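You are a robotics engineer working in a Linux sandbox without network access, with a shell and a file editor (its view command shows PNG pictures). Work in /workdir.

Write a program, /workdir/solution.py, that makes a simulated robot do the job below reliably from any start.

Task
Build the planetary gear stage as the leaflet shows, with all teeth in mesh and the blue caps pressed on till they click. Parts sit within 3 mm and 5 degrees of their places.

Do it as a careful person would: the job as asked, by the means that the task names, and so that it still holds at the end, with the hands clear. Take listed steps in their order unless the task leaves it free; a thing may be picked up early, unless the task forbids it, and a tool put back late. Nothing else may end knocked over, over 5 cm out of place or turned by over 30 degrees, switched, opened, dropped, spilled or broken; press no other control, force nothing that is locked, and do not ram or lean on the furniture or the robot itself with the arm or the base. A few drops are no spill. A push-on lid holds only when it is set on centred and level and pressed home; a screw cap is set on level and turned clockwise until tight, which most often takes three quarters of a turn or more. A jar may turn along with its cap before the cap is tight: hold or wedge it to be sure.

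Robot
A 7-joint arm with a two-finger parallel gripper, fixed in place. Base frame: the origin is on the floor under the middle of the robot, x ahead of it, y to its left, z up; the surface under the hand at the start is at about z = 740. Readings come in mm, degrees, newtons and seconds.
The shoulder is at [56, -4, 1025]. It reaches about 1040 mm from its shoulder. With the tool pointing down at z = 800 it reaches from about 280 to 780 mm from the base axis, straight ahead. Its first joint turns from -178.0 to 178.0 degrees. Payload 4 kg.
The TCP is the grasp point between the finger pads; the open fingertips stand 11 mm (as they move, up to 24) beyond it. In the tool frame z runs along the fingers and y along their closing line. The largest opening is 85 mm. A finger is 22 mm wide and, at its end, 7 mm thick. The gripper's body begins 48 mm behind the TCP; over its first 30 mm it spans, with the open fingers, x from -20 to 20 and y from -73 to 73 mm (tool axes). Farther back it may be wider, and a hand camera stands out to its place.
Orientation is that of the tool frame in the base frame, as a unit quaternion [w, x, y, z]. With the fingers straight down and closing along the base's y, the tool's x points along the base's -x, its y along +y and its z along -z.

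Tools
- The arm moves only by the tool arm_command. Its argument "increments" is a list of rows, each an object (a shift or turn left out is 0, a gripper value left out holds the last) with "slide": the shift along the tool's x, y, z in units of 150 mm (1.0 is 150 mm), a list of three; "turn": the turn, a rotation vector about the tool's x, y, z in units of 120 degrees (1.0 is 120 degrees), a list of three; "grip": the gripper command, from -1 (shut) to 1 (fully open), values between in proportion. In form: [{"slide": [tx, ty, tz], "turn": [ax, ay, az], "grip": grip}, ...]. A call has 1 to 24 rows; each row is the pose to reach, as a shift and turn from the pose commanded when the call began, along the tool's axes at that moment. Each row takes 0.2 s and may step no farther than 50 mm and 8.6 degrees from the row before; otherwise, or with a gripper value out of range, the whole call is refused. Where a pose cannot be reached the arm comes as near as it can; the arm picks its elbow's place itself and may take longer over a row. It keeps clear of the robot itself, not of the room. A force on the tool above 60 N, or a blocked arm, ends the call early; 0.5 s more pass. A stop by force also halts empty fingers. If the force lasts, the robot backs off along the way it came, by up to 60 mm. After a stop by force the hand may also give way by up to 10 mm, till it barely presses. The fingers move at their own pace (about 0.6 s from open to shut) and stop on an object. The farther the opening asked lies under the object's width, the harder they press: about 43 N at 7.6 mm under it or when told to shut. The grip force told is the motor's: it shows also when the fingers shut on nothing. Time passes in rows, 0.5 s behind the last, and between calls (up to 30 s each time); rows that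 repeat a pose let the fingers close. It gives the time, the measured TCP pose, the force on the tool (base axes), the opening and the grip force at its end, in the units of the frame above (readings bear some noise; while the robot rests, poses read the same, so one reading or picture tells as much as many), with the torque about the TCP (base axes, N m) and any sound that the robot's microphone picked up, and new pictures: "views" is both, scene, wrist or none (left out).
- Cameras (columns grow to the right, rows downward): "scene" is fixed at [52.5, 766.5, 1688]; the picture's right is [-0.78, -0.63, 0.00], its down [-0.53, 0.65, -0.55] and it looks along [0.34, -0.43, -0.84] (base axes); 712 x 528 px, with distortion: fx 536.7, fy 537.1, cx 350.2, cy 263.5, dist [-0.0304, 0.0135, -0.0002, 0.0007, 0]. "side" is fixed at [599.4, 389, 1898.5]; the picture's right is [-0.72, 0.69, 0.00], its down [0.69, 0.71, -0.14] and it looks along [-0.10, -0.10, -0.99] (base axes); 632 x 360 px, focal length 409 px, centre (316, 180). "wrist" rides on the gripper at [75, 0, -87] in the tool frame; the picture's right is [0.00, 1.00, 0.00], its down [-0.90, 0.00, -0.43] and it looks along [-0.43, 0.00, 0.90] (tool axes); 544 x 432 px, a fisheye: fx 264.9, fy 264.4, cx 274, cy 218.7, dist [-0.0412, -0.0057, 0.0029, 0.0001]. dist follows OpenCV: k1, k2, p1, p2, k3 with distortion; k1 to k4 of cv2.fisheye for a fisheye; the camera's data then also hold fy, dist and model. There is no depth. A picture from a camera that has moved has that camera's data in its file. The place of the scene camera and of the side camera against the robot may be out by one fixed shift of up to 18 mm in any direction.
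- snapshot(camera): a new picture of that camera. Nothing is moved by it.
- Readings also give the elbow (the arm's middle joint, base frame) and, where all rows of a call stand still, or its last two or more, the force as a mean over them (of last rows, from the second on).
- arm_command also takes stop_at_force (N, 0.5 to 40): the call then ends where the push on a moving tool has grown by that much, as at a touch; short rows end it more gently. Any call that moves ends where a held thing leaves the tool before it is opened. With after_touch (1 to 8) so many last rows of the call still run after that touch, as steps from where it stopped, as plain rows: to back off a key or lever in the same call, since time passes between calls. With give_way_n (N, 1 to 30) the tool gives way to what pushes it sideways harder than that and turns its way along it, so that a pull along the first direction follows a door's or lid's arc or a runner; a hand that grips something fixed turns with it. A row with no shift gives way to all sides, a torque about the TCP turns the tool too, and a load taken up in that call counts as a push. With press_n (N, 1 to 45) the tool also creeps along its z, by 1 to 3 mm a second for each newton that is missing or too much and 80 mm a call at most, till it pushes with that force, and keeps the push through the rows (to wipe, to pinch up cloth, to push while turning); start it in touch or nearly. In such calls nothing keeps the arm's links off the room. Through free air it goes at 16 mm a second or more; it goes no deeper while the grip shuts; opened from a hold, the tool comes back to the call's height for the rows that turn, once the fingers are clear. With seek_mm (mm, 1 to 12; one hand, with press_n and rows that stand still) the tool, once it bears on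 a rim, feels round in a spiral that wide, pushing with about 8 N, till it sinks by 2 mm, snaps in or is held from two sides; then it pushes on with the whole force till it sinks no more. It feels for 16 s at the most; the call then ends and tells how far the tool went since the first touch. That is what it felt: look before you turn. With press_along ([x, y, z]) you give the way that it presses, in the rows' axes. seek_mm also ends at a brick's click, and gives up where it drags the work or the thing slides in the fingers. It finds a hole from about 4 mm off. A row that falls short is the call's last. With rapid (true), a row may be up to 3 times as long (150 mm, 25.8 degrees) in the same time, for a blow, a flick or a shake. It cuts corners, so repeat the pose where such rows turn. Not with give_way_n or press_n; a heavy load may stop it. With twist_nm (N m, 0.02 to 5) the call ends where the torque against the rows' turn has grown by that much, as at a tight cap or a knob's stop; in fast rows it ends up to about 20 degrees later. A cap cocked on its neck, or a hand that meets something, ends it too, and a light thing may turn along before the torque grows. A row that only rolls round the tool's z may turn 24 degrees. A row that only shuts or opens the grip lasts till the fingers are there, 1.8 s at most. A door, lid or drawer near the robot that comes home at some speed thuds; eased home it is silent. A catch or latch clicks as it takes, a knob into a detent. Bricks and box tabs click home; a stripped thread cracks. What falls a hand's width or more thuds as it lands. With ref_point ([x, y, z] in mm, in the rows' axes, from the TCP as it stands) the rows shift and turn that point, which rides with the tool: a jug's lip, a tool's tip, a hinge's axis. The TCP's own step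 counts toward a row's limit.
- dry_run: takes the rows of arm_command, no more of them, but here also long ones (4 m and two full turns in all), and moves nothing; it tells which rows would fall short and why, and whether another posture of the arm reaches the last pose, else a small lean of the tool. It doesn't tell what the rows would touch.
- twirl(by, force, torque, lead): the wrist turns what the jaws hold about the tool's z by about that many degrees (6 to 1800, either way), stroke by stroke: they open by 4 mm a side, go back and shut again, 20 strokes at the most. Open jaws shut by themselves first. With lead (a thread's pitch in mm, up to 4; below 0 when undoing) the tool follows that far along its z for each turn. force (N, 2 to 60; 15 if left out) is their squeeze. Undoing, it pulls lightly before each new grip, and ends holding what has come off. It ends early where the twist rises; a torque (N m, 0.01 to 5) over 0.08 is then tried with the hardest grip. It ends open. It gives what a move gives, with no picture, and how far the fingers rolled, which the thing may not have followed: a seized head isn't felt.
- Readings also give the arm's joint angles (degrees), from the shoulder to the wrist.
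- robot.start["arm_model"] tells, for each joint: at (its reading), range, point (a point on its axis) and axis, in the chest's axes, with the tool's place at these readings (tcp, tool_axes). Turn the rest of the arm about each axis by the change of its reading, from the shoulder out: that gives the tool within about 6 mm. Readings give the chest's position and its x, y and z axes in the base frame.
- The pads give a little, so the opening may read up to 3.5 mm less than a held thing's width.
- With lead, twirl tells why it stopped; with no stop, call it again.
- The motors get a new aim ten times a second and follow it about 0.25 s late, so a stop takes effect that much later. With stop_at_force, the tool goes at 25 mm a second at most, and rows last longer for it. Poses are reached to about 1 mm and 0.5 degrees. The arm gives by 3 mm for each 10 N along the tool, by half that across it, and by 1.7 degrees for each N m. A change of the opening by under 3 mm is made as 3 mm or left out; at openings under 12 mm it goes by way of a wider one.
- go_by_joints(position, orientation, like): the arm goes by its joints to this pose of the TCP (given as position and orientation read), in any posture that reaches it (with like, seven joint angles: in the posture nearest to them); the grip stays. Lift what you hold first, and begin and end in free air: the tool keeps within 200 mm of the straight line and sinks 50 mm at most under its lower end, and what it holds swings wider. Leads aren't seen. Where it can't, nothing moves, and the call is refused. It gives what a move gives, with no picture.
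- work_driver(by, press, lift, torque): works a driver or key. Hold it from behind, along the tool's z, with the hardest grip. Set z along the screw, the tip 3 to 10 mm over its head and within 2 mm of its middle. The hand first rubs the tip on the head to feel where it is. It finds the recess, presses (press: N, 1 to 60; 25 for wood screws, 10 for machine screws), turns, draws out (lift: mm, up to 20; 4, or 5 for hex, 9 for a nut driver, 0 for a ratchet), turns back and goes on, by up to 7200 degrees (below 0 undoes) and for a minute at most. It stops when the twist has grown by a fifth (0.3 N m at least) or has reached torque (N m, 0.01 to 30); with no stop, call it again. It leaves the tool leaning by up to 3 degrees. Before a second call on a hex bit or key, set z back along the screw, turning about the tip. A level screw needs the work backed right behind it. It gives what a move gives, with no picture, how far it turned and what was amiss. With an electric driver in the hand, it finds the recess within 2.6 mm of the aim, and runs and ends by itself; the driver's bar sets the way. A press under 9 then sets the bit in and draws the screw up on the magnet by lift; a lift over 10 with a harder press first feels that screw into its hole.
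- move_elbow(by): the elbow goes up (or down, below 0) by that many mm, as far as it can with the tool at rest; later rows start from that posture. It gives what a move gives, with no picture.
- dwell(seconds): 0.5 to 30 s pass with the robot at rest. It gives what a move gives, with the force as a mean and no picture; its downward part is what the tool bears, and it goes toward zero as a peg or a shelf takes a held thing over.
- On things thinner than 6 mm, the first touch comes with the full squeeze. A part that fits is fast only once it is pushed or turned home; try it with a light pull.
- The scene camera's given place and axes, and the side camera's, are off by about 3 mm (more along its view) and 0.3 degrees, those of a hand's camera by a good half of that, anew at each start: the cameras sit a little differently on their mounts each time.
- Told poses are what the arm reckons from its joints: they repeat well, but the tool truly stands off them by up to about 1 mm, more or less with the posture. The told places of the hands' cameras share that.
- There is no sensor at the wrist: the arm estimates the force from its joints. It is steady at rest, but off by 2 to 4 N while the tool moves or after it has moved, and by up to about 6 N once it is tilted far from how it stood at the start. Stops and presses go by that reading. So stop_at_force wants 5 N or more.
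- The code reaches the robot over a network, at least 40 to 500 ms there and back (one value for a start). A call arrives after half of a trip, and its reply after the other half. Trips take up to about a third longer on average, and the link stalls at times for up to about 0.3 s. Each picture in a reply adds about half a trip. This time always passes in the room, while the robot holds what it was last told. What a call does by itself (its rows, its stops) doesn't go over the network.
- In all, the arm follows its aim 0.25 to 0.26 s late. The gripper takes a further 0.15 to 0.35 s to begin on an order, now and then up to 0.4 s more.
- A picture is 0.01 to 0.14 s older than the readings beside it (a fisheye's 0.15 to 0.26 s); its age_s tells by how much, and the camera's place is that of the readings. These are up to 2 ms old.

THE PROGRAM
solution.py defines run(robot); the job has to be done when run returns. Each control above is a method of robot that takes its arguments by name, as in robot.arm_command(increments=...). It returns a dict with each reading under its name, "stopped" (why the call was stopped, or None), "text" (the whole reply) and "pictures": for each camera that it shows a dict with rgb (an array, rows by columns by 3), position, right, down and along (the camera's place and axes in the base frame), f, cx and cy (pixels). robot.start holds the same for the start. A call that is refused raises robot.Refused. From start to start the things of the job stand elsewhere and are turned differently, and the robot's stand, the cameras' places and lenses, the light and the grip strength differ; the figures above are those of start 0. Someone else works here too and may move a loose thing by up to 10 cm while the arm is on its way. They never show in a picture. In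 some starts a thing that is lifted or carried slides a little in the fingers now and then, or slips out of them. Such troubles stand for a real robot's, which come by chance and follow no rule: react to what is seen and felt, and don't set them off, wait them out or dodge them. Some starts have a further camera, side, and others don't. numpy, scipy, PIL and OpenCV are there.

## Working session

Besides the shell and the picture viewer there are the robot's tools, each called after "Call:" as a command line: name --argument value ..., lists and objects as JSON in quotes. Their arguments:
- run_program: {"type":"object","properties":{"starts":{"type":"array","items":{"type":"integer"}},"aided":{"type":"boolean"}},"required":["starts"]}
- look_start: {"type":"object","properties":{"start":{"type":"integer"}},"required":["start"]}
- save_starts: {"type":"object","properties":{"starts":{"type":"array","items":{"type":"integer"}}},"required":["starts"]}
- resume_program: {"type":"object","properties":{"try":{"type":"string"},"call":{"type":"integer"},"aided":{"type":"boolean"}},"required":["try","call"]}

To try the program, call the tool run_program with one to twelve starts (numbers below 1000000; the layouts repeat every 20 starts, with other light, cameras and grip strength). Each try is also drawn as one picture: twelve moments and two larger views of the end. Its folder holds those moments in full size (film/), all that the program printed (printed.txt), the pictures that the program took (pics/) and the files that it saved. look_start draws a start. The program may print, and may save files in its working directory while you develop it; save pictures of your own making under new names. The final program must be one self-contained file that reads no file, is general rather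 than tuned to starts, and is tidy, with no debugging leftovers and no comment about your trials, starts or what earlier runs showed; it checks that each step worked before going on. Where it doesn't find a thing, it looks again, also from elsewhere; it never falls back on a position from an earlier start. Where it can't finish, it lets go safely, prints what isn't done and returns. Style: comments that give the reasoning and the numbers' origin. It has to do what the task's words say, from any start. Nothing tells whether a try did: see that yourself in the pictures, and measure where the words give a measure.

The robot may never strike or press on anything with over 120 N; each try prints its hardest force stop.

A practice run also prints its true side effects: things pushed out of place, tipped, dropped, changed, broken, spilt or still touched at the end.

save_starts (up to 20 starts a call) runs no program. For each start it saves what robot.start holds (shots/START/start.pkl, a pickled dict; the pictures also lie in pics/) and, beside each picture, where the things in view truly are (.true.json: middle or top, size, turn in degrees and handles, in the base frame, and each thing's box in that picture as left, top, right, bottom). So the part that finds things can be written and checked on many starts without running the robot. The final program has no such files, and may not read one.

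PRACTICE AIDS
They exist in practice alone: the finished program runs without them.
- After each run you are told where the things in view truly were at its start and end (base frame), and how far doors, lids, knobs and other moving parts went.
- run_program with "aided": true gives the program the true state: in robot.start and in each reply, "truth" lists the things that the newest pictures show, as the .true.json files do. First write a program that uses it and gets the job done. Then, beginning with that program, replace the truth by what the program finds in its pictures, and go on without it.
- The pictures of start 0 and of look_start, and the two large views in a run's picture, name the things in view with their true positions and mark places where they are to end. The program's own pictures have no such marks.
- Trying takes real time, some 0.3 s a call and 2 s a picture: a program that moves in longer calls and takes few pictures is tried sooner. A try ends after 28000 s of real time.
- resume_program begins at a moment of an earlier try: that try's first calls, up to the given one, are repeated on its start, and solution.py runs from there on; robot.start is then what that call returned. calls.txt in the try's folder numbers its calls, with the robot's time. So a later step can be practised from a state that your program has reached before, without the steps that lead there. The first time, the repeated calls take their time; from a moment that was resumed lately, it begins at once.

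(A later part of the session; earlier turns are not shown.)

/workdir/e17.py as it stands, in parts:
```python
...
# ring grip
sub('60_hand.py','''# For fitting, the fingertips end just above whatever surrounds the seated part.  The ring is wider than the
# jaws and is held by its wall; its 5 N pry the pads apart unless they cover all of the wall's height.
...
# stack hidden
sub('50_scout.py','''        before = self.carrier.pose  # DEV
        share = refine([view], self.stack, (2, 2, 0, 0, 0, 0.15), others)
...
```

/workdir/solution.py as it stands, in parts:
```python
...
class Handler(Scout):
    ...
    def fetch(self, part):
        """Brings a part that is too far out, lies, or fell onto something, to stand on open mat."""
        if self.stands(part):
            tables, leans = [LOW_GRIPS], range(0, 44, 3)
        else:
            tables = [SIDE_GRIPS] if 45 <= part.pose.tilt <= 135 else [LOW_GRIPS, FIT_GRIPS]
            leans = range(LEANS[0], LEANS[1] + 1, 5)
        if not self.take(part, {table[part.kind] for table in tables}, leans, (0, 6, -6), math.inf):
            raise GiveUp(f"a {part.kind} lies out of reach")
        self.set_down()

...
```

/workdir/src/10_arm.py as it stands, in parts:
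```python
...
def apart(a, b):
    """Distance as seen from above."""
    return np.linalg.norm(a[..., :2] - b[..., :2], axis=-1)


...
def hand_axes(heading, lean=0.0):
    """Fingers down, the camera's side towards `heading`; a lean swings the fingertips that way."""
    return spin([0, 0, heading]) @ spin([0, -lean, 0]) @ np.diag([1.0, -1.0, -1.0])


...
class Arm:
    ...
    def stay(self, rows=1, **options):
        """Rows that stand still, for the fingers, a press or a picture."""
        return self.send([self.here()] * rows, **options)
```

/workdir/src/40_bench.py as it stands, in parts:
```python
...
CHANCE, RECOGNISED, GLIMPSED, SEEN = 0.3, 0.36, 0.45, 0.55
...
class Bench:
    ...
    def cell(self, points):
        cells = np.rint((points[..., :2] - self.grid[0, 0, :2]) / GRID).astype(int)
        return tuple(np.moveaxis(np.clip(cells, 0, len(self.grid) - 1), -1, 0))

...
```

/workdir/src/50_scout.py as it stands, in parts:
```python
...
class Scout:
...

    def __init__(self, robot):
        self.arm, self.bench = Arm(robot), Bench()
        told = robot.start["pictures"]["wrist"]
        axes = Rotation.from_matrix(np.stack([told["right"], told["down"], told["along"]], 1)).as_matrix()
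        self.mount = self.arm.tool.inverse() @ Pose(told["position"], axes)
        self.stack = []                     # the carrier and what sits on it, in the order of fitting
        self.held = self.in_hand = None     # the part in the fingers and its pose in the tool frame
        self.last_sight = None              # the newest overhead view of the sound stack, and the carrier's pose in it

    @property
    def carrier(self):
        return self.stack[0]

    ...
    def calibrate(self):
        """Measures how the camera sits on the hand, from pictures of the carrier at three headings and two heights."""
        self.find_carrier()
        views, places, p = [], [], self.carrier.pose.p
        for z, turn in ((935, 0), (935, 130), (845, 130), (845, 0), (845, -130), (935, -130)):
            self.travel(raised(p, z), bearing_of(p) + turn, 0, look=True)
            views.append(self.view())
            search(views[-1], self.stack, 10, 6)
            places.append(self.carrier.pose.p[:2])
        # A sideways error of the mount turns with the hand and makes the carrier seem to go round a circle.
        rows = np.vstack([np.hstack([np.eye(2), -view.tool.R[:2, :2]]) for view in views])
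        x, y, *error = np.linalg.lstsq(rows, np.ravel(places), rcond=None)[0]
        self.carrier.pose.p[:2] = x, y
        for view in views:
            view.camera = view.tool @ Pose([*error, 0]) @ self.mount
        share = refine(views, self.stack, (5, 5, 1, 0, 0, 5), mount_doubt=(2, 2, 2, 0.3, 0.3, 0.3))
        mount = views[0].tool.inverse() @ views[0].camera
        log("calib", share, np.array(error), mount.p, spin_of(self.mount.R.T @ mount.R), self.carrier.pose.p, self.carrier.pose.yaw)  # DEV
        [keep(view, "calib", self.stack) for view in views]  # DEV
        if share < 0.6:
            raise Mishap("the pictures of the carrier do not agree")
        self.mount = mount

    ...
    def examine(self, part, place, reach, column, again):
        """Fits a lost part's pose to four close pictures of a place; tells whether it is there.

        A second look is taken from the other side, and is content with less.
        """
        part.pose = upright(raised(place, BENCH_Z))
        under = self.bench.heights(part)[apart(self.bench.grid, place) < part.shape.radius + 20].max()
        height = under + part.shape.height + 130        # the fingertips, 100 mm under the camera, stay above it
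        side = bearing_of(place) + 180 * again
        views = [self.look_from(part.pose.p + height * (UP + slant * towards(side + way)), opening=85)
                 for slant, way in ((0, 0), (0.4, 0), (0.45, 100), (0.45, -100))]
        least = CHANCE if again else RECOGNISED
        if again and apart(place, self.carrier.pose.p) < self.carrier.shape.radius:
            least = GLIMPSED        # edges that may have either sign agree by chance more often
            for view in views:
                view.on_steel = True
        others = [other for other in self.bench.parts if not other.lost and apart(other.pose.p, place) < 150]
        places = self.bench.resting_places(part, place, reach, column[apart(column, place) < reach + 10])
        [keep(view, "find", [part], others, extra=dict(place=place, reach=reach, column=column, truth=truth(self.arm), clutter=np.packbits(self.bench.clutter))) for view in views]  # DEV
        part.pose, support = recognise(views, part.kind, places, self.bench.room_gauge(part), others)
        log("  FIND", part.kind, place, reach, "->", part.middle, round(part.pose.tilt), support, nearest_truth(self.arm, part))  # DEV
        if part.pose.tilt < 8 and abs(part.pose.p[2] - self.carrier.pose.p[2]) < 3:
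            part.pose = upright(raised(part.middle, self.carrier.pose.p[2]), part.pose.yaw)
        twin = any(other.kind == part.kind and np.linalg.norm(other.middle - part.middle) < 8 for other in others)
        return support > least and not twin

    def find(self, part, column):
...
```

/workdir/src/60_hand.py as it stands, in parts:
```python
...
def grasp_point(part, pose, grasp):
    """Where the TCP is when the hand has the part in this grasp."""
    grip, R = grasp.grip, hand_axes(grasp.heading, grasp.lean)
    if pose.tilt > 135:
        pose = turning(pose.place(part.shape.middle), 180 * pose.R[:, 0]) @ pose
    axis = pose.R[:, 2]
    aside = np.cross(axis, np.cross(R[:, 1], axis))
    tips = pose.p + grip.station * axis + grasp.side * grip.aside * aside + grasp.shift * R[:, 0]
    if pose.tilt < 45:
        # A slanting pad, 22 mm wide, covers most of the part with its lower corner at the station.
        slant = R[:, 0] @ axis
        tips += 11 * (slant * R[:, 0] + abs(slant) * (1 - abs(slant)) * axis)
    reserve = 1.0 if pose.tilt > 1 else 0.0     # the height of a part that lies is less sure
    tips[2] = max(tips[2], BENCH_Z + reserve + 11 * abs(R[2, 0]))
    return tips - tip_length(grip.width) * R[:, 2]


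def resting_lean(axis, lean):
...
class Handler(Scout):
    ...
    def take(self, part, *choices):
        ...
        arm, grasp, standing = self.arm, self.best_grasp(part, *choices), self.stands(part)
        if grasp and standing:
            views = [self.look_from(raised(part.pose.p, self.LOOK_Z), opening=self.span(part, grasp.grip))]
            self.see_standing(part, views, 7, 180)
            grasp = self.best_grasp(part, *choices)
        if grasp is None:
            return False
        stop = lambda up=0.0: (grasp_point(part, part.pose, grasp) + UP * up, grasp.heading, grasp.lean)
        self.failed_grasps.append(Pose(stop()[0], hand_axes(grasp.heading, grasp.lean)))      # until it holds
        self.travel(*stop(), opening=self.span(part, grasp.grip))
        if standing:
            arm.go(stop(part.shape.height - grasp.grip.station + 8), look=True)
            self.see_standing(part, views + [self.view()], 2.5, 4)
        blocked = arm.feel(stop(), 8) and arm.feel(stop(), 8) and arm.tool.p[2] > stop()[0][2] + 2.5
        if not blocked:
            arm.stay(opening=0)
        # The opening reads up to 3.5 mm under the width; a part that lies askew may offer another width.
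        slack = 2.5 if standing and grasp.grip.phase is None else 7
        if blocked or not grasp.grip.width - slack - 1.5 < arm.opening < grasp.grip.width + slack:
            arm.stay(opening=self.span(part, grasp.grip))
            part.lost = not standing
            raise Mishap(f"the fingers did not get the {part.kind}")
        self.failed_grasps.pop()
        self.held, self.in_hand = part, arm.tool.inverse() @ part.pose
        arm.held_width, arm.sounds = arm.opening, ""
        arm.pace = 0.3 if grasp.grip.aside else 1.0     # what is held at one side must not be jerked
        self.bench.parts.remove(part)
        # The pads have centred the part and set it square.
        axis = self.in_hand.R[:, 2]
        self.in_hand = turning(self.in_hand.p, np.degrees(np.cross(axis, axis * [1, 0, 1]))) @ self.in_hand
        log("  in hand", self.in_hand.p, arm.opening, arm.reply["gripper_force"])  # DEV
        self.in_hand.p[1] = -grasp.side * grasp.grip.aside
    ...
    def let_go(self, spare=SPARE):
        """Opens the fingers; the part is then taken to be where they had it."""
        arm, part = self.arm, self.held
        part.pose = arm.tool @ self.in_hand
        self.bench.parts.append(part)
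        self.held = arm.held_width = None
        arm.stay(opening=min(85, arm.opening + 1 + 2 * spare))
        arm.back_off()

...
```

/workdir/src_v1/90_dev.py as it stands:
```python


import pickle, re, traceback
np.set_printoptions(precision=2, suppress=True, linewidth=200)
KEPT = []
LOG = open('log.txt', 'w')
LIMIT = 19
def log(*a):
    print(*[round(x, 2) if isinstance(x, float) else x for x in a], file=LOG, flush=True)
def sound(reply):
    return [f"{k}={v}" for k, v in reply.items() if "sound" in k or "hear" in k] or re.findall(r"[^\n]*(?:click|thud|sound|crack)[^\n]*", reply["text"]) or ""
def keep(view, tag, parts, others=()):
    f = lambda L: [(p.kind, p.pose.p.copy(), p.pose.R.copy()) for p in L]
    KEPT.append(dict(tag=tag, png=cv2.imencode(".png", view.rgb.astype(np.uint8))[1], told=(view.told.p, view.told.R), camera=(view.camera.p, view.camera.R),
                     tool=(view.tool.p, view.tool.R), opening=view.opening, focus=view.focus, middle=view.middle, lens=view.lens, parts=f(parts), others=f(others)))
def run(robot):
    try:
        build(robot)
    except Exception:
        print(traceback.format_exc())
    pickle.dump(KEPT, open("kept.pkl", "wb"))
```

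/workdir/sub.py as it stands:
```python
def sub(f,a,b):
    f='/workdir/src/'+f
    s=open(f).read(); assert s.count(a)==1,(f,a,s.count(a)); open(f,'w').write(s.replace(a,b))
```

```bash
cd /workdir && cat src/70_job.py src/90_dev.py
```

```text
# ------------------------------------------------------------------------------------------ the job

# The leaflet's steps.  pin: which of the carrier's four, or None for its middle.  seat: the height of
# the part's foot above the bench when it is home.  entry: the height at which it first meets the stack.
Step = collections.namedtuple("Step", "kind pin seat entry")
STEPS = [Step("bearing", None, 14, 20), Step("sun", None, 14, 25),
         *[Step("bush", pin, 20, 66) for pin in range(4)], *[Step("planet", pin, 26, 66) for pin in range(4)],
         Step("ring", None, 26, 66), Step("plate", None, 51, 89), *[Step("cap", pin, 57, 66) for pin in range(4)],
         Step("bearing", None, 62, 89), Step("hub", None, 73, 89), Step("star", None, 90, 102)]
KEYED = ("planet", "ring", "plate", "star")     # these go home only at the right turn
HOME = 3.5          # a part that catches stops at least 6 mm above its seat; one that is home, within 2 mm
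ATTEMPTS = 14       # for each step; standing a fallen part up takes up to three of them


class Builder(Handler):
    """Fits the parts."""

    def fitted(self, kind):
        return [part for part in self.stack if part.kind == kind]

    def pin_angle(self, pin):
        return self.carrier.pose.yaw + 90 * pin

    def seat(self, step):
        """The pose in which the part of this step sits, with its teeth in the gaps of those already there."""
        p = self.carrier.pose.place(UP * step.seat + (0 if step.pin is None else PINS[step.pin]))
        yaw = self.carrier.pose.yaw
        if step.kind == "planet":
            # With a sun tooth pointing at the pin, a planet's gap points back; from there they roll as 12 to 16.
            angle = self.pin_angle(step.pin)
            yaw = angle + 180 + 180 / 16 - wrap(self.fitted("sun")[0].pose.yaw - angle, 30) * 12 / 16
        elif step.kind == "ring":
            # Each planet's outer tooth asks for a gap of the ring; they roll as 16 to 44.
            gaps = np.array([self.pin_angle(pin) + wrap(planet.pose.yaw - self.pin_angle(pin), 22.5) * 16 / 44
                             for pin, planet in enumerate(self.fitted("planet"))])
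            yaw = gaps[0] + np.mean(wrap(gaps - gaps[0], 360 / 44))
        elif step.kind == "star":
            yaw = self.fitted("hub")[0].pose.yaw + 30       # a jaw stands between two arms
        return upright(p, yaw)

    def approaches(self, part, step, sides=(1, -1), leans=(0, 2, 4, 6, 8)):
        """The grasps in which the hand can bring the part to its seat, the best first."""
        seat, grip = self.seat(step), FIT_GRIPS[step.kind]
        if step.pin is not None:        # the camera outside, where the sun's shaft hides nothing
            headings = self.pin_angle(step.pin) + np.array([0, 10, -10, 20, -20, 35, -35, 180])
        elif step.kind == "star":
            headings = seat.yaw + grip.phase + np.arange(0, 360, 60)
        else:                           # the fingers between the pins
            headings = self.carrier.pose.yaw + 45 + np.arange(0, 360, 90)
        options = []
        for (rank, heading), lean, side in itertools.product(enumerate(headings), leans, sides):
            grasp = Grasp(grip, heading, lean, side)
            p = grasp_point(part, seat, grasp)
            slack = part.shape.period / 2 if step.kind in ("planet", "ring") else 0     # for turning into mesh
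            if all(reachable(p + UP * up, heading + turn, lean)
                   for up in (0, 115 - step.seat) for turn in (-slack, slack)):
                turn = heading_at(p, heading) - bearing_of(p)
                options.append((lean + (abs(turn) / 90 if step.pin is None else rank / 2),
                                grasp._replace(heading=heading_at(p, heading))))
        return [grasp for _, grasp in sorted(options, key=lambda option: option[0])]

    def see_held(self, view):
        """Measures the part in the fingers.  One that has slid too far for its seat is set down and taken anew."""
        part, tool = self.held, view.tool
        # Only the ring, held at one side, sags: by 1.5 degrees when all is well.
        sags = np.sign(self.in_hand.p[1]) * np.array([1.5, 5, 9]) if part.kind == "ring" else [0]
        pads, tried = UP * 16, []
        for slide, sag in itertools.product(range(0, 15, 2), sags):
            guess = Part(part.kind, tool @ Pose(UP * slide) @ turning(pads, [sag, 0, 0]) @ self.in_hand)
            tried.append((search(view, [guess], 0.8, 4) - 0.01 * slide, slide, abs(sag), guess))
        support, slide, sag, seen = max(tried, key=lambda entry: entry[0])
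        give = 1.5 * bool(sag)
        share = refine([view], [seen], (1, 1, 1, give, give, 3))
        measured = tool.inverse() @ seen.pose
        log("  held", measured.p - self.in_hand.p, spin_of(measured.R @ self.in_hand.R.T), slide, sag, support, share, np.array([t[0] for t in tried[:8]]), nearest_truth(self.arm, seen))  # DEV
        keep(view, "held", [seen], self.stack, extra=dict(in_hand=(self.in_hand.p.copy(), self.in_hand.R)))  # DEV
        # The ring levels itself as it lands, and is safer in its seat than carried off in a poor hold.
        if slide > (10 if sag else 2) or sag > 5:
            self.in_hand = measured
            raise Mishap(f"the {part.kind} has slid in the fingers")
        part.pose = tool @ self.in_hand
        if support > 0.25:      # unless it has slid, its height is known better from how it was taken
            sunk = (measured @ self.in_hand.inverse()).place(pads)[2] - pads[2] if slide + sag > 2 else 0
            part.pose = upright(raised(seen.pose.p, part.pose.p[2] - sunk), seen.pose.yaw)
            self.in_hand = tool.inverse() @ part.pose
            log("  sunk", sunk)  # DEV

    def insert(self, step):
        """Brings the held part to its seat, presses it home and lets go."""
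        arm, part = self.arm, self.held
        grasps = self.approaches(part, step, [-1 if self.in_hand.p[1] > 20 else 1], [round(arm.lean / 2) * 2])
        if not grasps:
            raise Mishap("the seat is out of reach in this grasp")
        heading, lean = grasps[0].heading, grasps[0].lean

        def over_seat(up, turn=0.0):
            seat = self.seat(step)
            if step.kind in KEYED:
                turn += wrap(seat.yaw - (Pose(seat.p, hand_axes(heading, lean)) @ self.in_hand).yaw, part.shape.period)
            return self.carry_point(seat.p + UP * up, heading + turn, lean), heading + turn, lean

        def height():
            return arm.tool.p[2] - over_seat(0)[0][2]

        entry = step.entry - step.seat
        self.travel(*over_seat(entry + 9))
        if arm.feel(over_seat(entry + 9), 12, look=True) and height() > entry + 12:
            raise Mishap(f"the {part.kind} touched something on its way")
        # One picture shows both part and stack, so the arm's own error drops out.
        view = self.view()
        self.see_held(view)
        if not self.see_stack(view, [part]):
            self.find_carrier()
            raise Mishap("the carrier was not where it had been")
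        arm.feel(over_seat(entry + 4), 10)
        for _ in range(3):
            arm.feel(over_seat(-3), 10)
            if height() > HOME and step.kind in KEYED and height() < entry - 4:
                # It is on its pin and rests tooth on tooth: turned to and fro by half a tooth, it drops in.
                sway = part.shape.period / 4 if step.kind != "plate" else 6
                arm.press([over_seat(height(), sway * math.sin(k * math.pi / 8)) for k in range(1, 17)], 8)
            if height() > HOME:
                arm.press([arm.here()] * 6, 25 if step.kind == "cap" else 14, seek_mm=3)
            if height() <= HOME:
                break
        if height() <= HOME:
            arm.press([arm.here()] * 5, 32 if step.kind == "cap" else 20)
        log("  pressed", arm.tool.p - over_seat(0)[0], arm.sounds.split())  # DEV
        if height() > HOME:
            raise Mishap(f"the {part.kind} stopped {height():.0f} mm above its seat")
        self.let_go(2 if step.kind == "ring" else 3)

    def press_cap(self, step):
        """With the shut fingertips, harder than a cap's sides can be held; push fits take 30 N at the most."""
        arm, seat = self.arm, self.seat(step)
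        _, heading, lean, *_ = self.approaches(Part("cap", seat), step)[0]
        p = seat.p + UP * SHAPES["cap"].height - tip_length(0) * hand_axes(heading, lean)[:, 2]
        self.travel(p, heading, lean, opening=0)
        arm.feel((p - UP * 3, heading, lean), 10)
        arm.press([arm.here()] * 8, 38)
        log("  PRESS CAP", arm.tool.p - p, arm.sounds.split())  # DEV
        home = "snap" in arm.sounds or abs(arm.tool.p[2] - p[2]) < 1.5
        arm.back_off()
        return home

    def sits(self, part, step, rise=HOME):
        seat = self.seat(step)
        return (not part.lost and apart(part.pose.p, seat.p) < 2.5 and -HOME < part.pose.p[2] - seat.p[2] < rise
                and part.pose.tilt < 200 / part.shape.radius)       # 3.5 mm at its rim

    def see_seated(self, part, step):
        """Measures the height of the part just released: one that caught may have slid in the fingers instead."""
        self.arm.stay(look=True)
        view = self.view()          # from 25 degrees off the vertical, so that heights show
        self.see_stack(view, [part])
        guesses = [Part(part.kind, upright(self.seat(step).p + UP * rise, part.pose.yaw)) for rise in range(0, 17, 2)]
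        play = 0.3 + part.shape.radius / 100
        supports = [search(view, [guess], play, 180, self.stack) - 0.02 * k for k, guess in enumerate(guesses)]
        part.pose, part.lost = guesses[np.argmax(supports)].pose, max(supports) < CHANCE
        log("  seated", np.array(supports), wrap(part.pose.yaw - self.seat(step).yaw, part.shape.period or 1e-6), nearest_truth(self.arm, part))  # DEV
        keep(view, "seated", [part], self.stack)  # DEV

    def inspect(self):
        """An overhead look at the stack as it should be, for later comparison and for the turn of its gears."""
        view = self.overlook()
        for gear in self.fitted("hub") if self.fitted("plate") else self.fitted("sun") + self.fitted("planet"):
            p = gear.pose.p
            search(view, [gear], 0.1, 180, self.stack)
            refine([view], [gear], (1, 1, 0, 0, 0, 4), self.stack)
            gear.pose = upright(p, gear.pose.yaw)
        keep(view, "inspect", self.stack)  # DEV
        self.last_sight = view, self.carrier.pose

    def next_part(self, kind):
        """A part that has fallen comes first, as it may lie in the way; else the one nearest to the carrier."""
        loose = [part for part in self.bench.parts if part.kind == kind and part not in self.stack]
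        if not loose:
            loose = [Part(kind, upright(polar(450, bearing_of(self.carrier.pose.p), BENCH_Z)), lost=True)]
            self.bench.parts += loose
        fallen = [part for part in loose if part.lost or not self.stands(part)]
        return min(fallen or loose, key=lambda part: apart(part.pose.p, self.carrier.pose.p))

    def accept(self, part, step):
        """Adds a part that is seen in its seat to the stack; a cap must have clicked as well."""
        if step.kind == "cap" and "snap" not in self.arm.sounds and not self.press_cap(step):
            part.lost = True
            raise Mishap("the cap did not click")
        part.pose = upright(self.seat(step).p, part.pose.yaw)
        self.stack.append(part)
        return True

    def advance(self, step):
        """Does what the step needs next; tells whether it is done."""
        part = self.next_part(step.kind)
        most_rise = 10 if step.kind == "cap" else HOME      # a cap that rests on its pin can still be pressed on
        if part.lost:
            self.find(part, self.seat(step).p + np.outer(np.arange(0, step.entry - step.seat + 4, 2), UP))
            if self.sits(part, step, most_rise):
                return self.accept(part, step)
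            if apart(part.pose.p, self.carrier.pose.p) < 130:
                return self.fetch(part)
        self.inspect()
        grasps = self.approaches(part, step)
        if not grasps:
            raise GiveUp("the carrier is out of reach")
        if not (self.stands(part) and self.take(part, [grasps[0].grip], [grasps[0].lean], [0], 20)):
            return self.fetch(part)
        self.insert(step)
        self.see_seated(part, step)
        if not self.sits(part, step, most_rise):
            part.lost = True
            raise Mishap(f"the {part.kind} is not seen in its seat")
        return self.accept(part, step)

    def prepare(self):
        if not self.stack:
            self.survey()
        self.calibrate()
        self.inspect()
        return True

    def persist(self, action):
        """Repeats an action through mishaps till it reports that it is done."""
        for _ in range(ATTEMPTS):
            try:
                self.recover()
                log("  joints", self.arm.reply["joint angles"])  # DEV
                if action():
                    return
            except (Mishap, self.arm.robot.Refused, ValueError) as mishap:      # the last: a fit had nothing to go on
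                print(f"  {mishap}")
                log("  MISHAP", mishap, self.arm.reply["stopped"], self.arm.reply["clock"])  # DEV
        raise GiveUp("too many attempts")

    def withdraw(self):
        """Leaves nothing in the fingers and the hand well above the bench."""
        bearing = bearing_of(self.arm.tool.p)
        self.travel(parking_place(bearing), bearing, 0)
        return True


def run(robot):
    builder, left = Builder(robot), list(STEPS)
    left = left[:LIMIT]  # DEV
    try:
        builder.persist(builder.prepare)
        while left:
            log("==", left[0].kind, left[0].pin, builder.arm.reply["clock"])  # DEV
            builder.persist(lambda: builder.advance(left[0]))
            left.pop(0)
        print("The gear stage is built.")
    except GiveUp as reason:
        print(f"Stopped because {reason}. Not fitted: {', '.join(step.kind for step in left)}.")
    try:
        builder.persist(builder.withdraw)
    except GiveUp as reason:
        print(f"The hand could not be brought clear: {reason}.")


import pickle, re, traceback, time, random
np.set_printoptions(precision=2, suppress=True, linewidth=200)
KEPT = []
LOG = open('log.txt', 'w')
LIMIT = 19
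DROPS = dict()
ONLY = ()
NAMES={'planet carrier':'carrier','sealed bearing':'bearing','sun gear':'sun','bronze planet bush':'bush','planet gear':'planet','ring gear':'ring','carrier plate':'plate','coupling hub':'hub','red coupling star':'star','blue pin cap':'cap'}
def log(*a):
    print(*[round(float(x), 2) if isinstance(x, (float, np.floating)) else x for x in a], file=LOG, flush=True)
def truth(arm):
    t = arm.reply.get("truth") or []
    t = t["things"] if isinstance(t, dict) else t
    return [(NAMES[u["name"]], np.array(u["centre"]), u["tilt"], u["yaw"]) for u in t if u["name"] in NAMES]
def nearest_truth(arm, part):
    t = min((u for u in truth(arm) if u[0] == part.kind), key=lambda u: np.linalg.norm(u[1] - part.middle), default=None)
    return f"TRUE off {part.middle - t[1]} tilt {t[2]}" if t else ""
def trace(arm, p, options):
    if "press_n" in options or arm.reply["stopped"] or np.linalg.norm(arm.tool.p - p) > 5 or arm.reply.get("heard"):
        log("    call", ",".join(k[:4] + str(v) for k, v in options.items()), arm.tool.p - p, np.array(arm.reply["force"]), (arm.reply["stopped"] or "")[11:48], arm.reply.get("heard") or "")
def keep(view, tag, parts, others=(), extra=None):
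    f = lambda L: [(p.kind, p.pose.p.copy(), p.pose.R.copy()) for p in L]
    KEPT.append(dict(tag=tag, png=cv2.imencode(".png", view.rgb.astype(np.uint8))[1], camera=(view.camera.p, view.camera.R), extra=extra,
                     tool=(view.tool.p, view.tool.R), opening=view.opening, focus=view.focus, middle=view.middle, lens=view.lens, parts=f(parts), others=f(others)))
PLAN = dict(kind=None, count={})
real_take, real_send, real_insert = Handler.take, Arm.send, Builder.see_held
def take(self, part, *a):
    got = real_take(self, part, *a)
    PLAN["kind"] = None
    if got and PLAN["count"].get(id(part), 0) < 1 and (not ONLY or part.kind in ONLY):
        u = random.random()
        for kind, chance in DROPS.items():
            if 0 <= u < chance:
                PLAN.update(kind=kind, part=part, builder=self, seen=False, rows=random.randint(0, 1) if kind == "lift" else random.randint(2, 12))
            u -= chance
    return got
def see_held(self, view):
    PLAN["seen"] = True
    return real_insert(self, view)
def send(self, stops, opening=None, look=False, **options):
    kind = PLAN["kind"]
    if kind and self.held_width:
        at = None
        if kind in ("lift", "carry") and not options:
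            at = PLAN["rows"] if PLAN["rows"] < len(stops) else None
            PLAN["rows"] -= len(stops)
        elif kind == "over" and not options:
            D = 70 + 9 * PLAN["rows"]
            at = next((k for k, s in enumerate(stops) if k > 2 and apart(s[0], PLAN["builder"].carrier.pose.p) < D), None)
            at = at if apart(stops[-1][0], PLAN["builder"].carrier.pose.p) < 70 else None
        elif kind == "tip" and not options:
            PLAN["rows"] -= len(stops)
            if PLAN["rows"] < 0:
                PLAN["kind"] = None
                self.go(*stops[:max(1, PLAN["rows"] + len(stops))])
                p = raised(self.aim.p, self.aim.p[2] + 25)
                h = bearing_of(p) + random.choice((-90, 90)) + random.uniform(-20, 20)
                self.go((p, self.heading, self.lean))
                stops = self.rows_to([(p, h, 0), (p, h, 55)], 40, 7.5)
                self.go(*stops)
                stops, at = [self.here()] * 3, 0
        elif kind == "stack" and "stop_at_force" in options and apart(stops[-1][0], PLAN["builder"].carrier.pose.p) < 100:
            at = random.randrange(len(stops)) if random.random() < (0.5 if not PLAN["seen"] else 1) else None
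            at = min(at, 2) if at and PLAN["seen"] else at
        if at is not None:
            PLAN["kind"] = None
            PLAN["count"][id(PLAN["part"])] = 1
            stops = stops[:at + 4] if kind != "stack" else stops[:at + 1] + stops[at:at + 1] * 3
            rows = [{"slide": (self.aim.local(p) / 150).tolist(), "turn": (spin_of(self.aim.R.T @ hand_axes(h, l)) / 120).tolist(),
                     **({"grip": grip_value(self.held_width + 7)} if k >= at else {})} for k, (p, h, l) in enumerate(stops)]
            self.read(self.robot.arm_command(increments=rows))
            self.aim_at_reading()
            log("  FORCED DROP", kind, PLAN["part"].kind, self.tool.p - PLAN["builder"].carrier.pose.p, self.reply.get("heard"))
            raise Mishap(f"forced drop {kind}")
    return real_send(self, stops, opening, look, **options)
Handler.take, Arm.send, Builder.see_held = take, send, see_held
SHIFTS = dict()
def shifting(cls, name):
    real, count = getattr(cls, name), [0]
    def wrapped(self, *a, **k):
        count[0] += 1
        if count[0] in SHIFTS.get(name, ()):
            move = Pose(random.uniform(50, 100) * towards(bearing_of(self.carrier.pose.p) + 180 + random.uniform(-100, 100))) @ turning(self.carrier.pose.p, [0, 0, random.uniform(-30, 30)])
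            before = self.carrier.pose.p
            for part in self.stack:
                part.pose = move @ part.pose
            log("  FORCED SHIFT", name, self.carrier.pose.p - before)
        return real(self, *a, **k)
    setattr(cls, name, wrapped)
for name in ("calibrate", "advance", "insert"):
    shifting(Builder, name)
real_run = run
def run(robot):
    t0 = time.process_time()
    random.seed(int(np.asarray(robot.start["pictures"]["wrist"]["rgb"]).sum()) if "wrist" in robot.start["pictures"] else 1)
    try:
        real_run(robot)
    except Exception:
        print(traceback.format_exc())
    log("cpu", time.process_time() - t0)
    pickle.dump(KEPT, open("kept.pkl", "wb"))
```

```bash
cd /workdir && ls runs/043_start38/ runs/043_start37 | head -40; grep -n "FIND\|FORCED\|MISHAP\|grasp planet" runs/043_start38/log.txt | sed -n 1,70p | cut -c1-190
```

```text
runs/043_start37:
calls.txt
film
film.png
kept.pkl
log.txt
pics
printed.txt
solution.py

runs/043_start38/:
calls.txt
film
film.png
kept.pkl
log.txt
pics
printed.txt
solution.py
14:  FORCED DROP over bearing [-35.52 -53.03 117.74] None
15:  MISHAP forced drop over None 109.4
25:  FIND bearing [541.72   5.17 745.5 ] 21.02 -> [542.14   5.6  745.  ] 0 0.98 TRUE off [ 0.14 -0.4  -0.  ] tilt 0
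60:  MISHAP the part slipped stopped in row 4: the held thing left the tool; the commanded pose is now the measured one 221.4
70:  FIND sun [ 753.82 -143.49  760.  ] 20.47 -> [ 751.68 -146.8   777.78] 0 0.9 TRUE off [ 0.68 -0.8  -0.22] tilt 0
86:  FORCED DROP over sun [  0.12   0.43 159.64] None
87:  MISHAP forced drop over None 315.6
97:  FIND sun [513.72  38.38 760.  ] 22.61 -> [507.54  33.57 752.67] 101 0.51 TRUE off [ 0.54 -1.43 -1.33] tilt 102
158:  FORCED DROP over bush [-62.85 -65.63  99.94] None
159:  MISHAP forced drop over None 509.8
169:  FIND bush [544.77  33.35 755.25] 16.18 -> [544.53  32.41 755.02] 0 0.95 TRUE off [ 0.53 -0.59  0.02] tilt 0
201:  FORCED DROP over bush [ -1.35 -35.48 119.14] None
202:  MISHAP forced drop over None 633.1
212:  FIND bush [586.51 -15.74 755.25] 16.92 -> [586.68 -17.2  755.16] 0 0.95 TRUE off [ 0.68 -1.2   0.16] tilt 0
230:  grasp planet range 454 tilt 0 room 29.6 turn 0 lean 0 shift 0 (26, 15.5)
232:  grasp planet range 457 tilt 0 room 26.2 turn 0 lean 0 shift 0 (26, 15.5)
235:  FORCED DROP over planet [ -2.49  10.82 148.34] None
236:  MISHAP forced drop over None 713.7
246:  FIND planet [482.91 158.75 752.  ] 23.46 -> [486.99 156.87 752.52] 180 0.99 TRUE off [ 0.99 -0.13  0.52] tilt 180
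248:  grasp planet range 455 tilt 180 room 17.8 turn -1 lean 40 shift 0 (26, 15.5)
249:  MISHAP the fingers did not get the planet None 772.8
259:  FIND planet [487.4  156.63 752.  ] 23.1 -> [487.21 156.63 752.25] 180 0.99 TRUE off [ 1.21 -0.37  0.25] tilt 180
261:  grasp planet range 455 tilt 180 room 12.9 turn 24 lean 40 shift 0 (44, 2)
274:  FIND planet [455.03 141.24 752.  ] 20.67 -> [453.65 143.93 763.65] 90 0.38 TRUE off [-0.35 -0.07  1.65] tilt 90
276:  grasp planet range 419 tilt 90 room 15.8 turn 91 lean -40 shift 0 (44, 7)
282:  grasp planet range 420 tilt 0 room 46.6 turn 0 lean 0 shift 0 (26, 15.5)
284:  grasp planet range 421 tilt 0 room 46.6 turn 0 lean 0 shift 0 (26, 15.5)
298:  grasp planet range 480 tilt 0 room 44.7 turn 0 lean 0 shift 0 (26, 15.5)
300:  grasp planet range 483 tilt 0 room 43.3 turn 0 lean 0 shift 0 (26, 15.5)
314:  grasp planet range 788 tilt 0 room 61.2 turn 0 lean 15 shift 0 (44, 2)
316:  grasp planet range 791 tilt 0 room 62.0 turn 0 lean 15 shift 0 (44, 2)
323:  grasp planet range 521 tilt 0 room 49.2 turn 0 lean 0 shift 0 (26, 15.5)
325:  grasp planet range 521 tilt 0 room 49.2 turn 0 lean 0 shift 0 (26, 15.5)
328:  FORCED DROP over planet [-90.85  43.5   90.94] None
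329:  MISHAP forced drop over None 1038.1
339:  FIND planet [504.05 185.32 752.  ] 22.77 -> [503.85 185.31 751.74] 0 0.94 TRUE off [ 0.85 -0.69 -0.26] tilt 0
340:  grasp planet range 481 tilt 0 room 17.0 turn 0 lean 0 shift 0 (44, 2)
342:  grasp planet range 481 tilt 0 room 16.7 turn 0 lean 0 shift 0 (44, 2)
349:  grasp planet range 480 tilt 0 room 39.3 turn 0 lean 0 shift 0 (26, 15.5)
351:  grasp planet range 480 tilt 0 room 38.9 turn 0 lean 0 shift 0 (26, 15.5)
365:  grasp planet range 723 tilt 0 room 60.0 turn 0 lean 3 shift 0 (44, 2)
367:  grasp planet range 725 tilt 0 room 62.5 turn 0 lean 3 shift 0 (44, 2)
374:  grasp planet range 640 tilt 0 room 46.6 turn 0 lean 0 shift 0 (26, 15.5)
376:  grasp planet range 640 tilt 0 room 46.6 turn 0 lean 0 shift 0 (26, 15.5)
379:  FORCED DROP over planet [ -1.14 -35.12 147.74] None
380:  MISHAP forced drop over None 1208.1
391:  FIND planet [609.85  79.27 806.26] 20 -> [630.29  77.39 781.12] 104 0.18 TRUE off [-14.71 -36.61   3.12] tilt 0
400:  FIND planet [660.8  -70.31 752.  ] 33.36 -> [680.55 -80.82 753.4 ] 106 0.33 TRUE off [  35.55 -194.82  -24.6 ] tilt 0
409:  FIND planet [ 839.86 -125.09  752.  ] 22.56 -> [ 841.07 -100.28  890.13] 104 0.18 TRUE off [ 196.07 -214.28  112.13] tilt 0
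419:  FIND planet [609.85  79.27 806.26] 20 -> [591.63  86.71 809.7 ] 70 0.46 TRUE off [ 16.63 -30.29  31.7 ] tilt 0
420:  grasp planet range 542 tilt 70 room 3.5 turn 71 lean 55 shift 0 (44, 7)
423:  MISHAP the fingers did not get the planet None 1420.8
435:  FIND planet [593.28  97.83 805.51] 20 -> [579.16  95.67 811.16] 96 0.1 TRUE off [  5.16 -20.33  33.16] tilt 0
444:  FIND planet [660.19 -70.68 752.  ] 33.66 -> [678.66 -80.9  758.68] 107 0.32 TRUE off [  35.66 -193.9   -19.32] tilt 0
453:  FIND planet [ 845.89 -126.12  752.  ] 23.07 -> [ 849.09 -101.85  912.89] 73 0.16 TRUE off [ 206.09 -214.85  134.89] tilt 0
463:  FIND planet [593.28  97.83 805.51] 20 -> [583.21  83.34 780.73] 107 0.47 TRUE off [  9.21 -32.66   2.73] tilt 0
464:  grasp planet range 520 tilt 107 room 2.8 turn 36 lean 0 shift -6 (44, 7)
465:  MISHAP the fingers did not get the planet None 1628.1
476:  FIND planet [574.95  75.38 784.26] 20 -> [577.47  72.88 778.9 ] 99 0.16 TRUE off [  3.47 -44.12   0.9 ] tilt 0
485:  FIND planet [659.65 -69.81 752.  ] 33.57 -> [676.78 -53.54 755.46] 72 0.34 TRUE off [  33.78 -166.54  -22.54] tilt 0
494:  FIND planet [ 839.67 -124.6   752.  ] 22.58 -> [ 841.08 -100.17  890.39] 105 0.17 TRUE off [ 198.08 -213.17  112.39] tilt 0
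504:  FIND planet [574.95  75.38 784.26] 20 -> [583.31  80.16 780.91] 97 0.41 TRUE off [  9.31 -36.84   2.91] tilt 0
513:  FIND planet [659.8  -71.27 752.  ] 33.78 -> [641.27 -81.04 755.83] 106 0.36 TRUE off [  -1.73 -194.04  -22.17] tilt 0
515:  grasp planet range 576 tilt 106 room 3.2 turn 9 lean 0 shift 0 (44, 7)
516:  MISHAP the fingers did not get the planet None 1879.4
527:  FIND planet [629.73 -81.31 759.12] 20 -> [643.24 -84.81 753.6 ] 104 0.31 TRUE off [   0.24 -197.81  -24.4 ] tilt 0
536:  FIND planet [661.26 -68.91 752.  ] 32.42 -> [679.22 -58.47 756.9 ] 107 0.33 TRUE off [  36.22 -171.47  -21.1 ] tilt 0
545:  FIND planet [ 845.37 -125.89  752.  ] 23.57 -> [ 852.5  -107.41  933.99] 91 0.21 TRUE off [ 209.5  -220.41  155.99] tilt 0
555:  FIND planet [629.73 -81.31 759.12] 20 -> [641.67 -69.47 761.61] 97 0.35 TRUE off [  -1.33 -182.47  -16.39] tilt 0
557:  grasp planet range 574 tilt 97 room 8.3 turn 7 lean 0 shift 0 (44, 7)
```

```bash
cd /workdir && grep -n "FIND\|FORCED\|MISHAP\|grasp bush" runs/043_start37/log.txt | tail -42 | cut -c1-170; cat dev.py | head -70
```

```text
30:  FORCED DROP over bearing [-32.   -14.09 117.57] thud
31:  MISHAP forced drop over None 148.0
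41:  FIND bearing [368.42 302.3  745.5 ] 21.12 -> [369.52 301.98 745.41] 0 0.98 TRUE off [-0.48 -0.02  0.41] tilt 0
83:  grasp bush range 692 tilt 0 room 40.7 turn 0 lean 0 shift 0 (16, 14)
85:  grasp bush range 693 tilt 0 room 41.6 turn 0 lean 0 shift 0 (16, 14)
88:  FORCED DROP over bush [ 30.28  16.23 118.97] None
89:  MISHAP forced drop over None 274.7
99:  FIND bush [568.58 361.18 755.25] 17.59 -> [571.61 361.68 749.64] 97 0.83 TRUE off [-0.39  0.68 -0.36] tilt 97
100:  grasp bush range 618 tilt 97 room 13.9 turn -57 lean -5 shift 0 (16, 17)
103:  MISHAP the part slipped stopped in row 4: the held thing left the tool; the commanded pose is now the measured one 312.0
113:  FIND bush [568.27 363.8  755.25] 17.45 -> [570.33 363.49 749.85] 97 0.84 TRUE off [ 0.33  0.49 -0.15] tilt 97
114:  grasp bush range 618 tilt 97 room 13.2 turn -55 lean -5 shift 0 (16, 17)
118:  MISHAP the part slipped stopped in row 5: the held thing left the tool; the commanded pose is now the measured one 350.4
128:  FIND bush [567.36 366.46 755.25] 17.55 -> [568.64 366.07 750.28] 97 0.84 TRUE off [-0.36  0.07  0.28] tilt 97
129:  grasp bush range 619 tilt 97 room 10.9 turn -60 lean -5 shift 0 (16, 17)
132:  MISHAP the part slipped stopped in row 5: the held thing left the tool; the commanded pose is now the measured one 389.4
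142:  FIND bush [565.99 366.35 755.25] 17.59 -> [567.55 365.61 749.9 ] 97 0.83 TRUE off [-0.45  0.61 -0.1 ] tilt 97
143:  grasp bush range 617 tilt 97 room 10.2 turn -58 lean -5 shift 0 (16, 17)
145:  MISHAP the fingers did not get the bush None 429.1
148:  MISHAP the arm did not get there None 430.1
158:  FIND bush [569.68 377.65 755.25] 17.26 -> [570.78 377.75 749.94] 97 0.79 TRUE off [-0.22  0.75 -0.06] tilt 97
159:  grasp bush range 627 tilt 97 room 15.5 turn -59 lean -5 shift 0 (16, 17)
162:  MISHAP the part slipped stopped in row 7: the held thing left the tool; the commanded pose is now the measured one 467.0
172:  FIND bush [568.57 376.1  755.25] 17.45 -> [569.59 376.03 749.83] 97 0.83 TRUE off [-0.41  0.03 -0.17] tilt 97
173:  grasp bush range 625 tilt 97 room 14.7 turn -56 lean -5 shift 0 (16, 17)
176:  MISHAP the part slipped stopped in row 4: the held thing left the tool; the commanded pose is now the measured one 506.3
186:  FIND bush [565.24 374.2  755.25] 17.59 -> [567.03 374.16 750.01] 97 0.83 TRUE off [0.03 0.16 0.01] tilt 97
187:  grasp bush range 621 tilt 97 room 12.3 turn -54 lean -5 shift 0 (16, 17)
190:  MISHAP the part slipped stopped in row 7: the held thing left the tool; the commanded pose is now the measured one 544.9
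200:  FIND bush [567.2  373.19 755.25] 17.55 -> [569.12 373.02 750.25] 97 0.84 TRUE off [0.12 0.02 0.25] tilt 97
201:  grasp bush range 622 tilt 97 room 14.6 turn -51 lean -5 shift 0 (16, 17)
205:  MISHAP the part slipped stopped in row 4: the held thing left the tool; the commanded pose is now the measured one 582.7
215:  FIND bush [566.64 376.35 755.25] 17.5 -> [568.1  376.74 749.4 ] 97 0.82 TRUE off [ 0.1  -0.26  0.4 ] tilt 97
216:  grasp bush range 623 tilt 97 room 14.2 turn -53 lean -5 shift 0 (16, 17)
229:  FIND bush [ 31.69 639.59 755.25] 17.22 -> [ 33.56 639.9  749.02] 97 0.75 TRUE off [-0.44 -0.1   0.02] tilt 97
231:  grasp bush range 641 tilt 97 room 16.2 turn 89 lean 55 shift 0 (16, 17)
237:  grasp bush range 798 tilt 0 room 15.8 turn 0 lean 15 shift 0 (16, 8)
239:  grasp bush range 799 tilt 0 room 16.8 turn 0 lean 18 shift 0 (16, 8)
246:  grasp bush range 640 tilt 0 room 24.7 turn 0 lean 0 shift 0 (16, 14)
248:  grasp bush range 640 tilt 0 room 24.7 turn 0 lean 0 shift 0 (16, 14)
251:  FORCED DROP over bush [ 30.32  15.67 118.77] None
252:  MISHAP forced drop over None 749.7
import glob, pickle, json, sys, time, os
def log(*a): print(*[round(x,2) if isinstance(x,float) else x for x in a])
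def keep(*a,**k): pass
def trace(*a): pass
def truth(*a): return []
def nearest_truth(*a): return ""
LIMIT=19
for f in sorted(glob.glob('/workdir/src/[0-%s]*.py'%os.environ.get('UPTO','8'))):
    exec(compile(open(f).read(),f,'exec'))
np.set_printoptions(precision=2,suppress=True,linewidth=200)
NAMES={'planet carrier':'carrier','sealed bearing':'bearing','sun gear':'sun','bronze planet bush':'bush','planet gear':'planet','ring gear':'ring','carrier plate':'plate','coupling hub':'hub','red coupling star':'star','blue pin cap':'cap'}
def draw(v,parts,others=(),centre=None,half=None,size=300,gain=1.2,dots=True):
    sh,pose=parts[0].shape,parts[0].pose
    X=pose.place(np.array([0,0,sh.height/2])) if centre is None else np.array(centre,float)
    half=half or max(sh.radius*1.25,sh.height*0.55); uv=v.project(X); s=half*265/np.linalg.norm(X-v.camera.p); k=2*s/size
    im=cv2.warpAffine(np.ascontiguousarray(v.rgb[...,::-1]),np.array([[k,0,uv[0]-s],[0,k,uv[1]-s]]),(size,size),flags=cv2.INTER_CUBIC|cv2.WARP_INVERSE_MAP)
    im=np.clip(im*gain,0,255).astype(np.uint8)
    for it in parts if dots else []:
        o=Outline(v,it,[*parts,*others])
        if len(o.points)<2: continue
        gap,tr=o.misfit(1.0)
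        for q,g,t in zip((o.pixels-(uv-s))/k,gap,tr):
            cv2.circle(im,(int(round(q[0]*8)),int(round(q[1]*8))),9,(0,255,0) if t>0.3 and abs(g)<0.8 else (0,0,255),-1,cv2.LINE_AA,3)
    return im
def sheet(name,ims,n):
    ims=list(ims); ims+=[ims[0]*0]*(-len(ims)%n)
    cv2.imwrite(name,np.vstack([np.hstack(ims[k:k+n]) for k in range(0,len(ims),n)]))
def load(run):
    out=[]
    for k in pickle.load(open(glob.glob(f'/workdir/runs/{run}/kept.pkl')[0],'rb')):
        pic=dict(rgb=cv2.imdecode(k['png'],1),f=k['focus'][0],fy=k['focus'][1],cx=k['middle'][0],cy=k['middle'][1],dist=k['lens'])
        tool=Pose(*k['tool'])
        v=View(pic,tool,k['opening'],tool.inverse()@Pose(*k['camera']))
        v.tag=k['tag']; v.parts=[Part(a,Pose(b,c)) for a,b,c in k['parts']]; v.others=[Part(a,Pose(b,c)) for a,b,c in k['others']]; v.extra=k.get('extra')
        out.append(v)
    return out
```

```bash
cd /workdir && ls runs/043_start38/film runs/043_start38/pics | head -30; ls runs/043_start38/pics | wc -l; grep -c . runs/043_start38/calls.txt; grep -n "wrist" runs/043_start38/calls.txt | sed -n 1,3p | cut -c1-200
```

```text
runs/043_start38/film:
00_0s.png
01_81s.png
02_147s.png
03_324s.png
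04_545s.png
05_864s.png
06_1206s.png
07_1518s.png
08_1925s.png
09_2642s.png
10_3250s.png
11_3880s.png

runs/043_start38/pics:
000_scene.json
000_scene.png
000_side.json
000_side.png
000_wrist.json
000_wrist.png
003_wrist.json
003_wrist.png
004_wrist.json
004_wrist.png
006_wrist.json
006_wrist.png
007_wrist.json
007_wrist.png
009_wrist.json
1036
830
```

View /workdir/runs/043_start38/film.png

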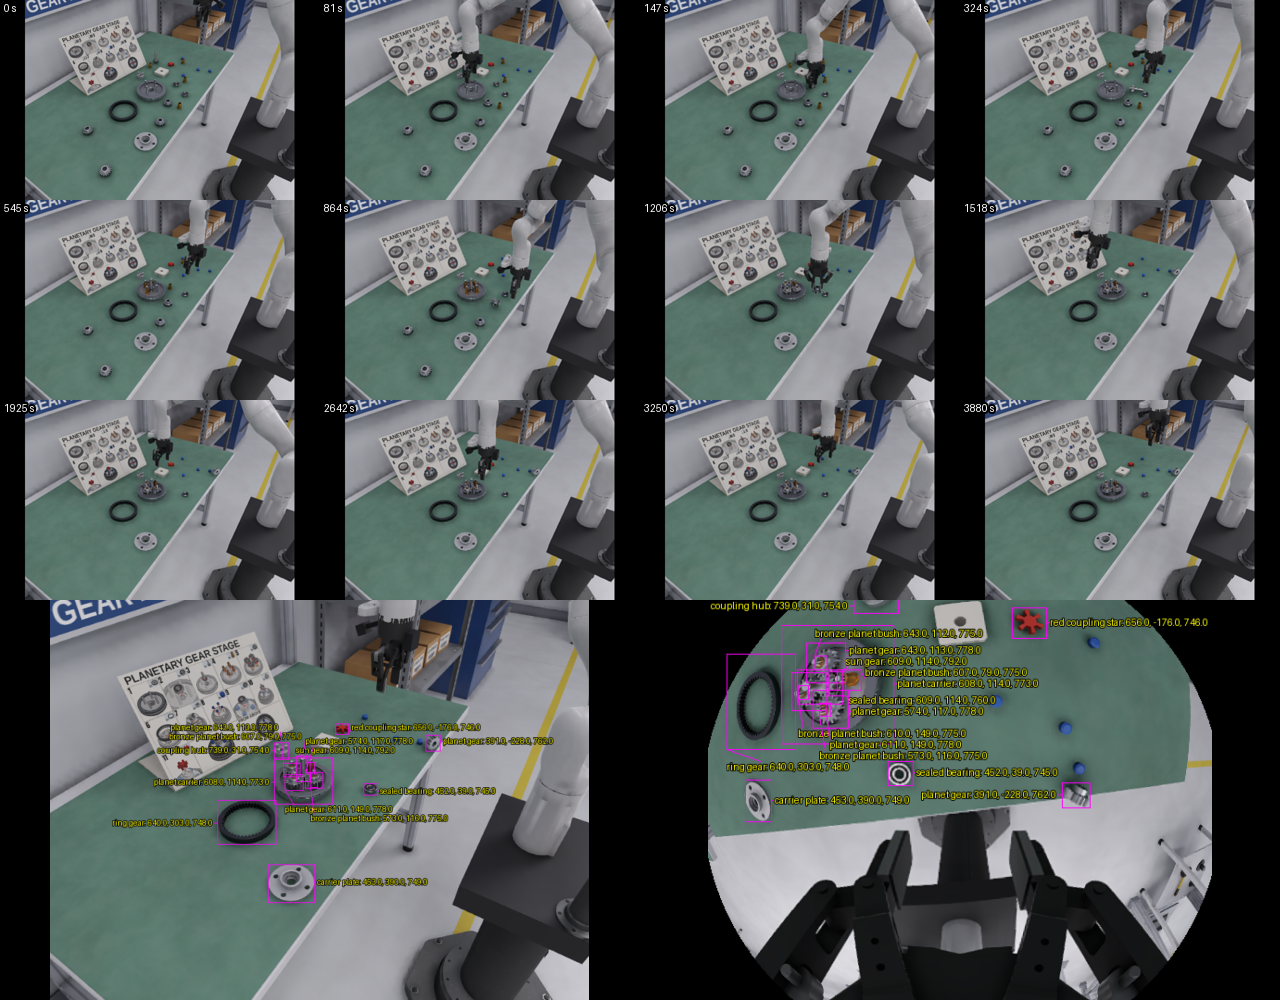

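```bash
cd /workdir && export OMP_NUM_THREADS=1 OPENBLAS_NUM_THREADS=1 && cp -r src src_v3 && python3 - <<'EOF'
from sub import sub
sub('50_scout.py', '''        self.last_sight = None              # the newest overhead view of the sound stack, and the carrier's pose in it
''', '''        self.last_sight = None              # the newest overhead view of the sound stack, and the carrier's pose in it
        self.failed_grasps = []             # the tool's poses where it missed a part, or took one that then slipped
''')
sub('50_scout.py', '''        A second look is taken from the other side, and is content with less.
''', '''        A second look is taken from the other side, and allows for steel behind the part.
''')
sub('50_scout.py', '''        least = CHANCE if again else RECOGNISED
        if again and apart(place, self.carrier.pose.p) < self.carrier.shape.radius:
            least = GLIMPSED        # edges that may have either sign agree by chance more often
            for view in views:
                view.on_steel = True
''', '''        for view in views:
            view.on_steel = again and apart(place, self.carrier.pose.p) < self.carrier.shape.radius
''')
sub('50_scout.py', '''        return support > least and not twin
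''', '''        # Clutter has edges of its own, and edges that may have either sign agree by chance more often.
        least = 0.5 if views[0].on_steel else GLIMPSED if self.bench.clutter[self.bench.cell(place)] else RECOGNISED
        if not again:           # a faint match where the fingers found nothing must not keep the search from going on
            least += 0.04 * sum(apart(tool.p, part.middle) < 30 for tool in self.failed_grasps)
        return support > least and not twin
''')
sub('60_hand.py', '''    def __init__(self, robot):
        super().__init__(robot)
        self.failed_grasps = []         # the tool's poses

''', '')
sub('60_hand.py', '''        tips += 11 * (slant * R[:, 0] + abs(slant) * (1 - abs(slant)) * axis)
''', '''        tips += 11 * (slant * R[:, 0] + abs(slant) * (1 - abs(slant)) * axis)
    else:
        # A round part that lies squirts out unless the pads reach past its axis: by 6 mm with their lower corner.
        across = R[:, 2] - (R[:, 2] @ axis) * axis
        tips += across * max(0, 6 - 11 * abs(R[:, 2] @ axis))
''')
sub('60_hand.py', '''hand_axes(grasp.heading, grasp.lean)))      # until it holds
''', '''hand_axes(grasp.heading, grasp.lean)))      # until let_go
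''')
sub('60_hand.py', '''        self.failed_grasps.pop()
        self.held, self.in_hand''', '''        self.held, self.in_hand''')
sub('60_hand.py', '''        self.held = arm.held_width = None
        arm.stay(opening=min(85''', '''        self.held = arm.held_width = None
        self.failed_grasps.pop()
        arm.stay(opening=min(85''')
sub('70_job.py', 'ATTEMPTS = 14 ', 'ATTEMPTS = 16 ')
EOF
grep -n "failed_grasps" src/*.py; awk 'length>120 && !/# DEV/ {print FILENAME": "FNR}' src/[1-7]*.py
```

```text
src/50_scout.py:17:        self.failed_grasps = []             # the tool's poses where it missed a part, or took one that then slipped
src/50_scout.py:227:            least += 0.04 * sum(apart(tool.p, part.middle) < 30 for tool in self.failed_grasps)
src/60_hand.py:98:                               for other in self.failed_grasps)
src/60_hand.py:137:        self.failed_grasps.append(Pose(stop()[0], hand_axes(grasp.heading, grasp.lean)))      # until let_go
src/60_hand.py:168:        self.failed_grasps.pop()
```

```bash
cd /workdir && cat src/*.py | sed -e "s/^DROPS = dict()/DROPS = dict(tip=1)/" -e "s/^ONLY = ()/ONLY = ('bush',)/" -e "s/^LIMIT = 19/LIMIT = 4/" -e "s/leans = range(LEANS\[0\], LEANS\[1\] + 1, 5)/leans = range(LEANS[0], LEANS[1] + 1, 5) if PLAN.get(id(part)) else PLAN.setdefault(id(part), range(-5, 6, 5))/" > solution.py && python3 -m py_compile solution.py && grep -n "^DROPS\|^ONLY\|^LIMIT\|PLAN.get(id" solution.py
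```

```text
1456:            leans = range(LEANS[0], LEANS[1] + 1, 5) if PLAN.get(id(part)) else PLAN.setdefault(id(part), range(-5, 6, 5))
1743:LIMIT = 4
1744:DROPS = dict(tip=1)
1745:ONLY = ('bush',)
```

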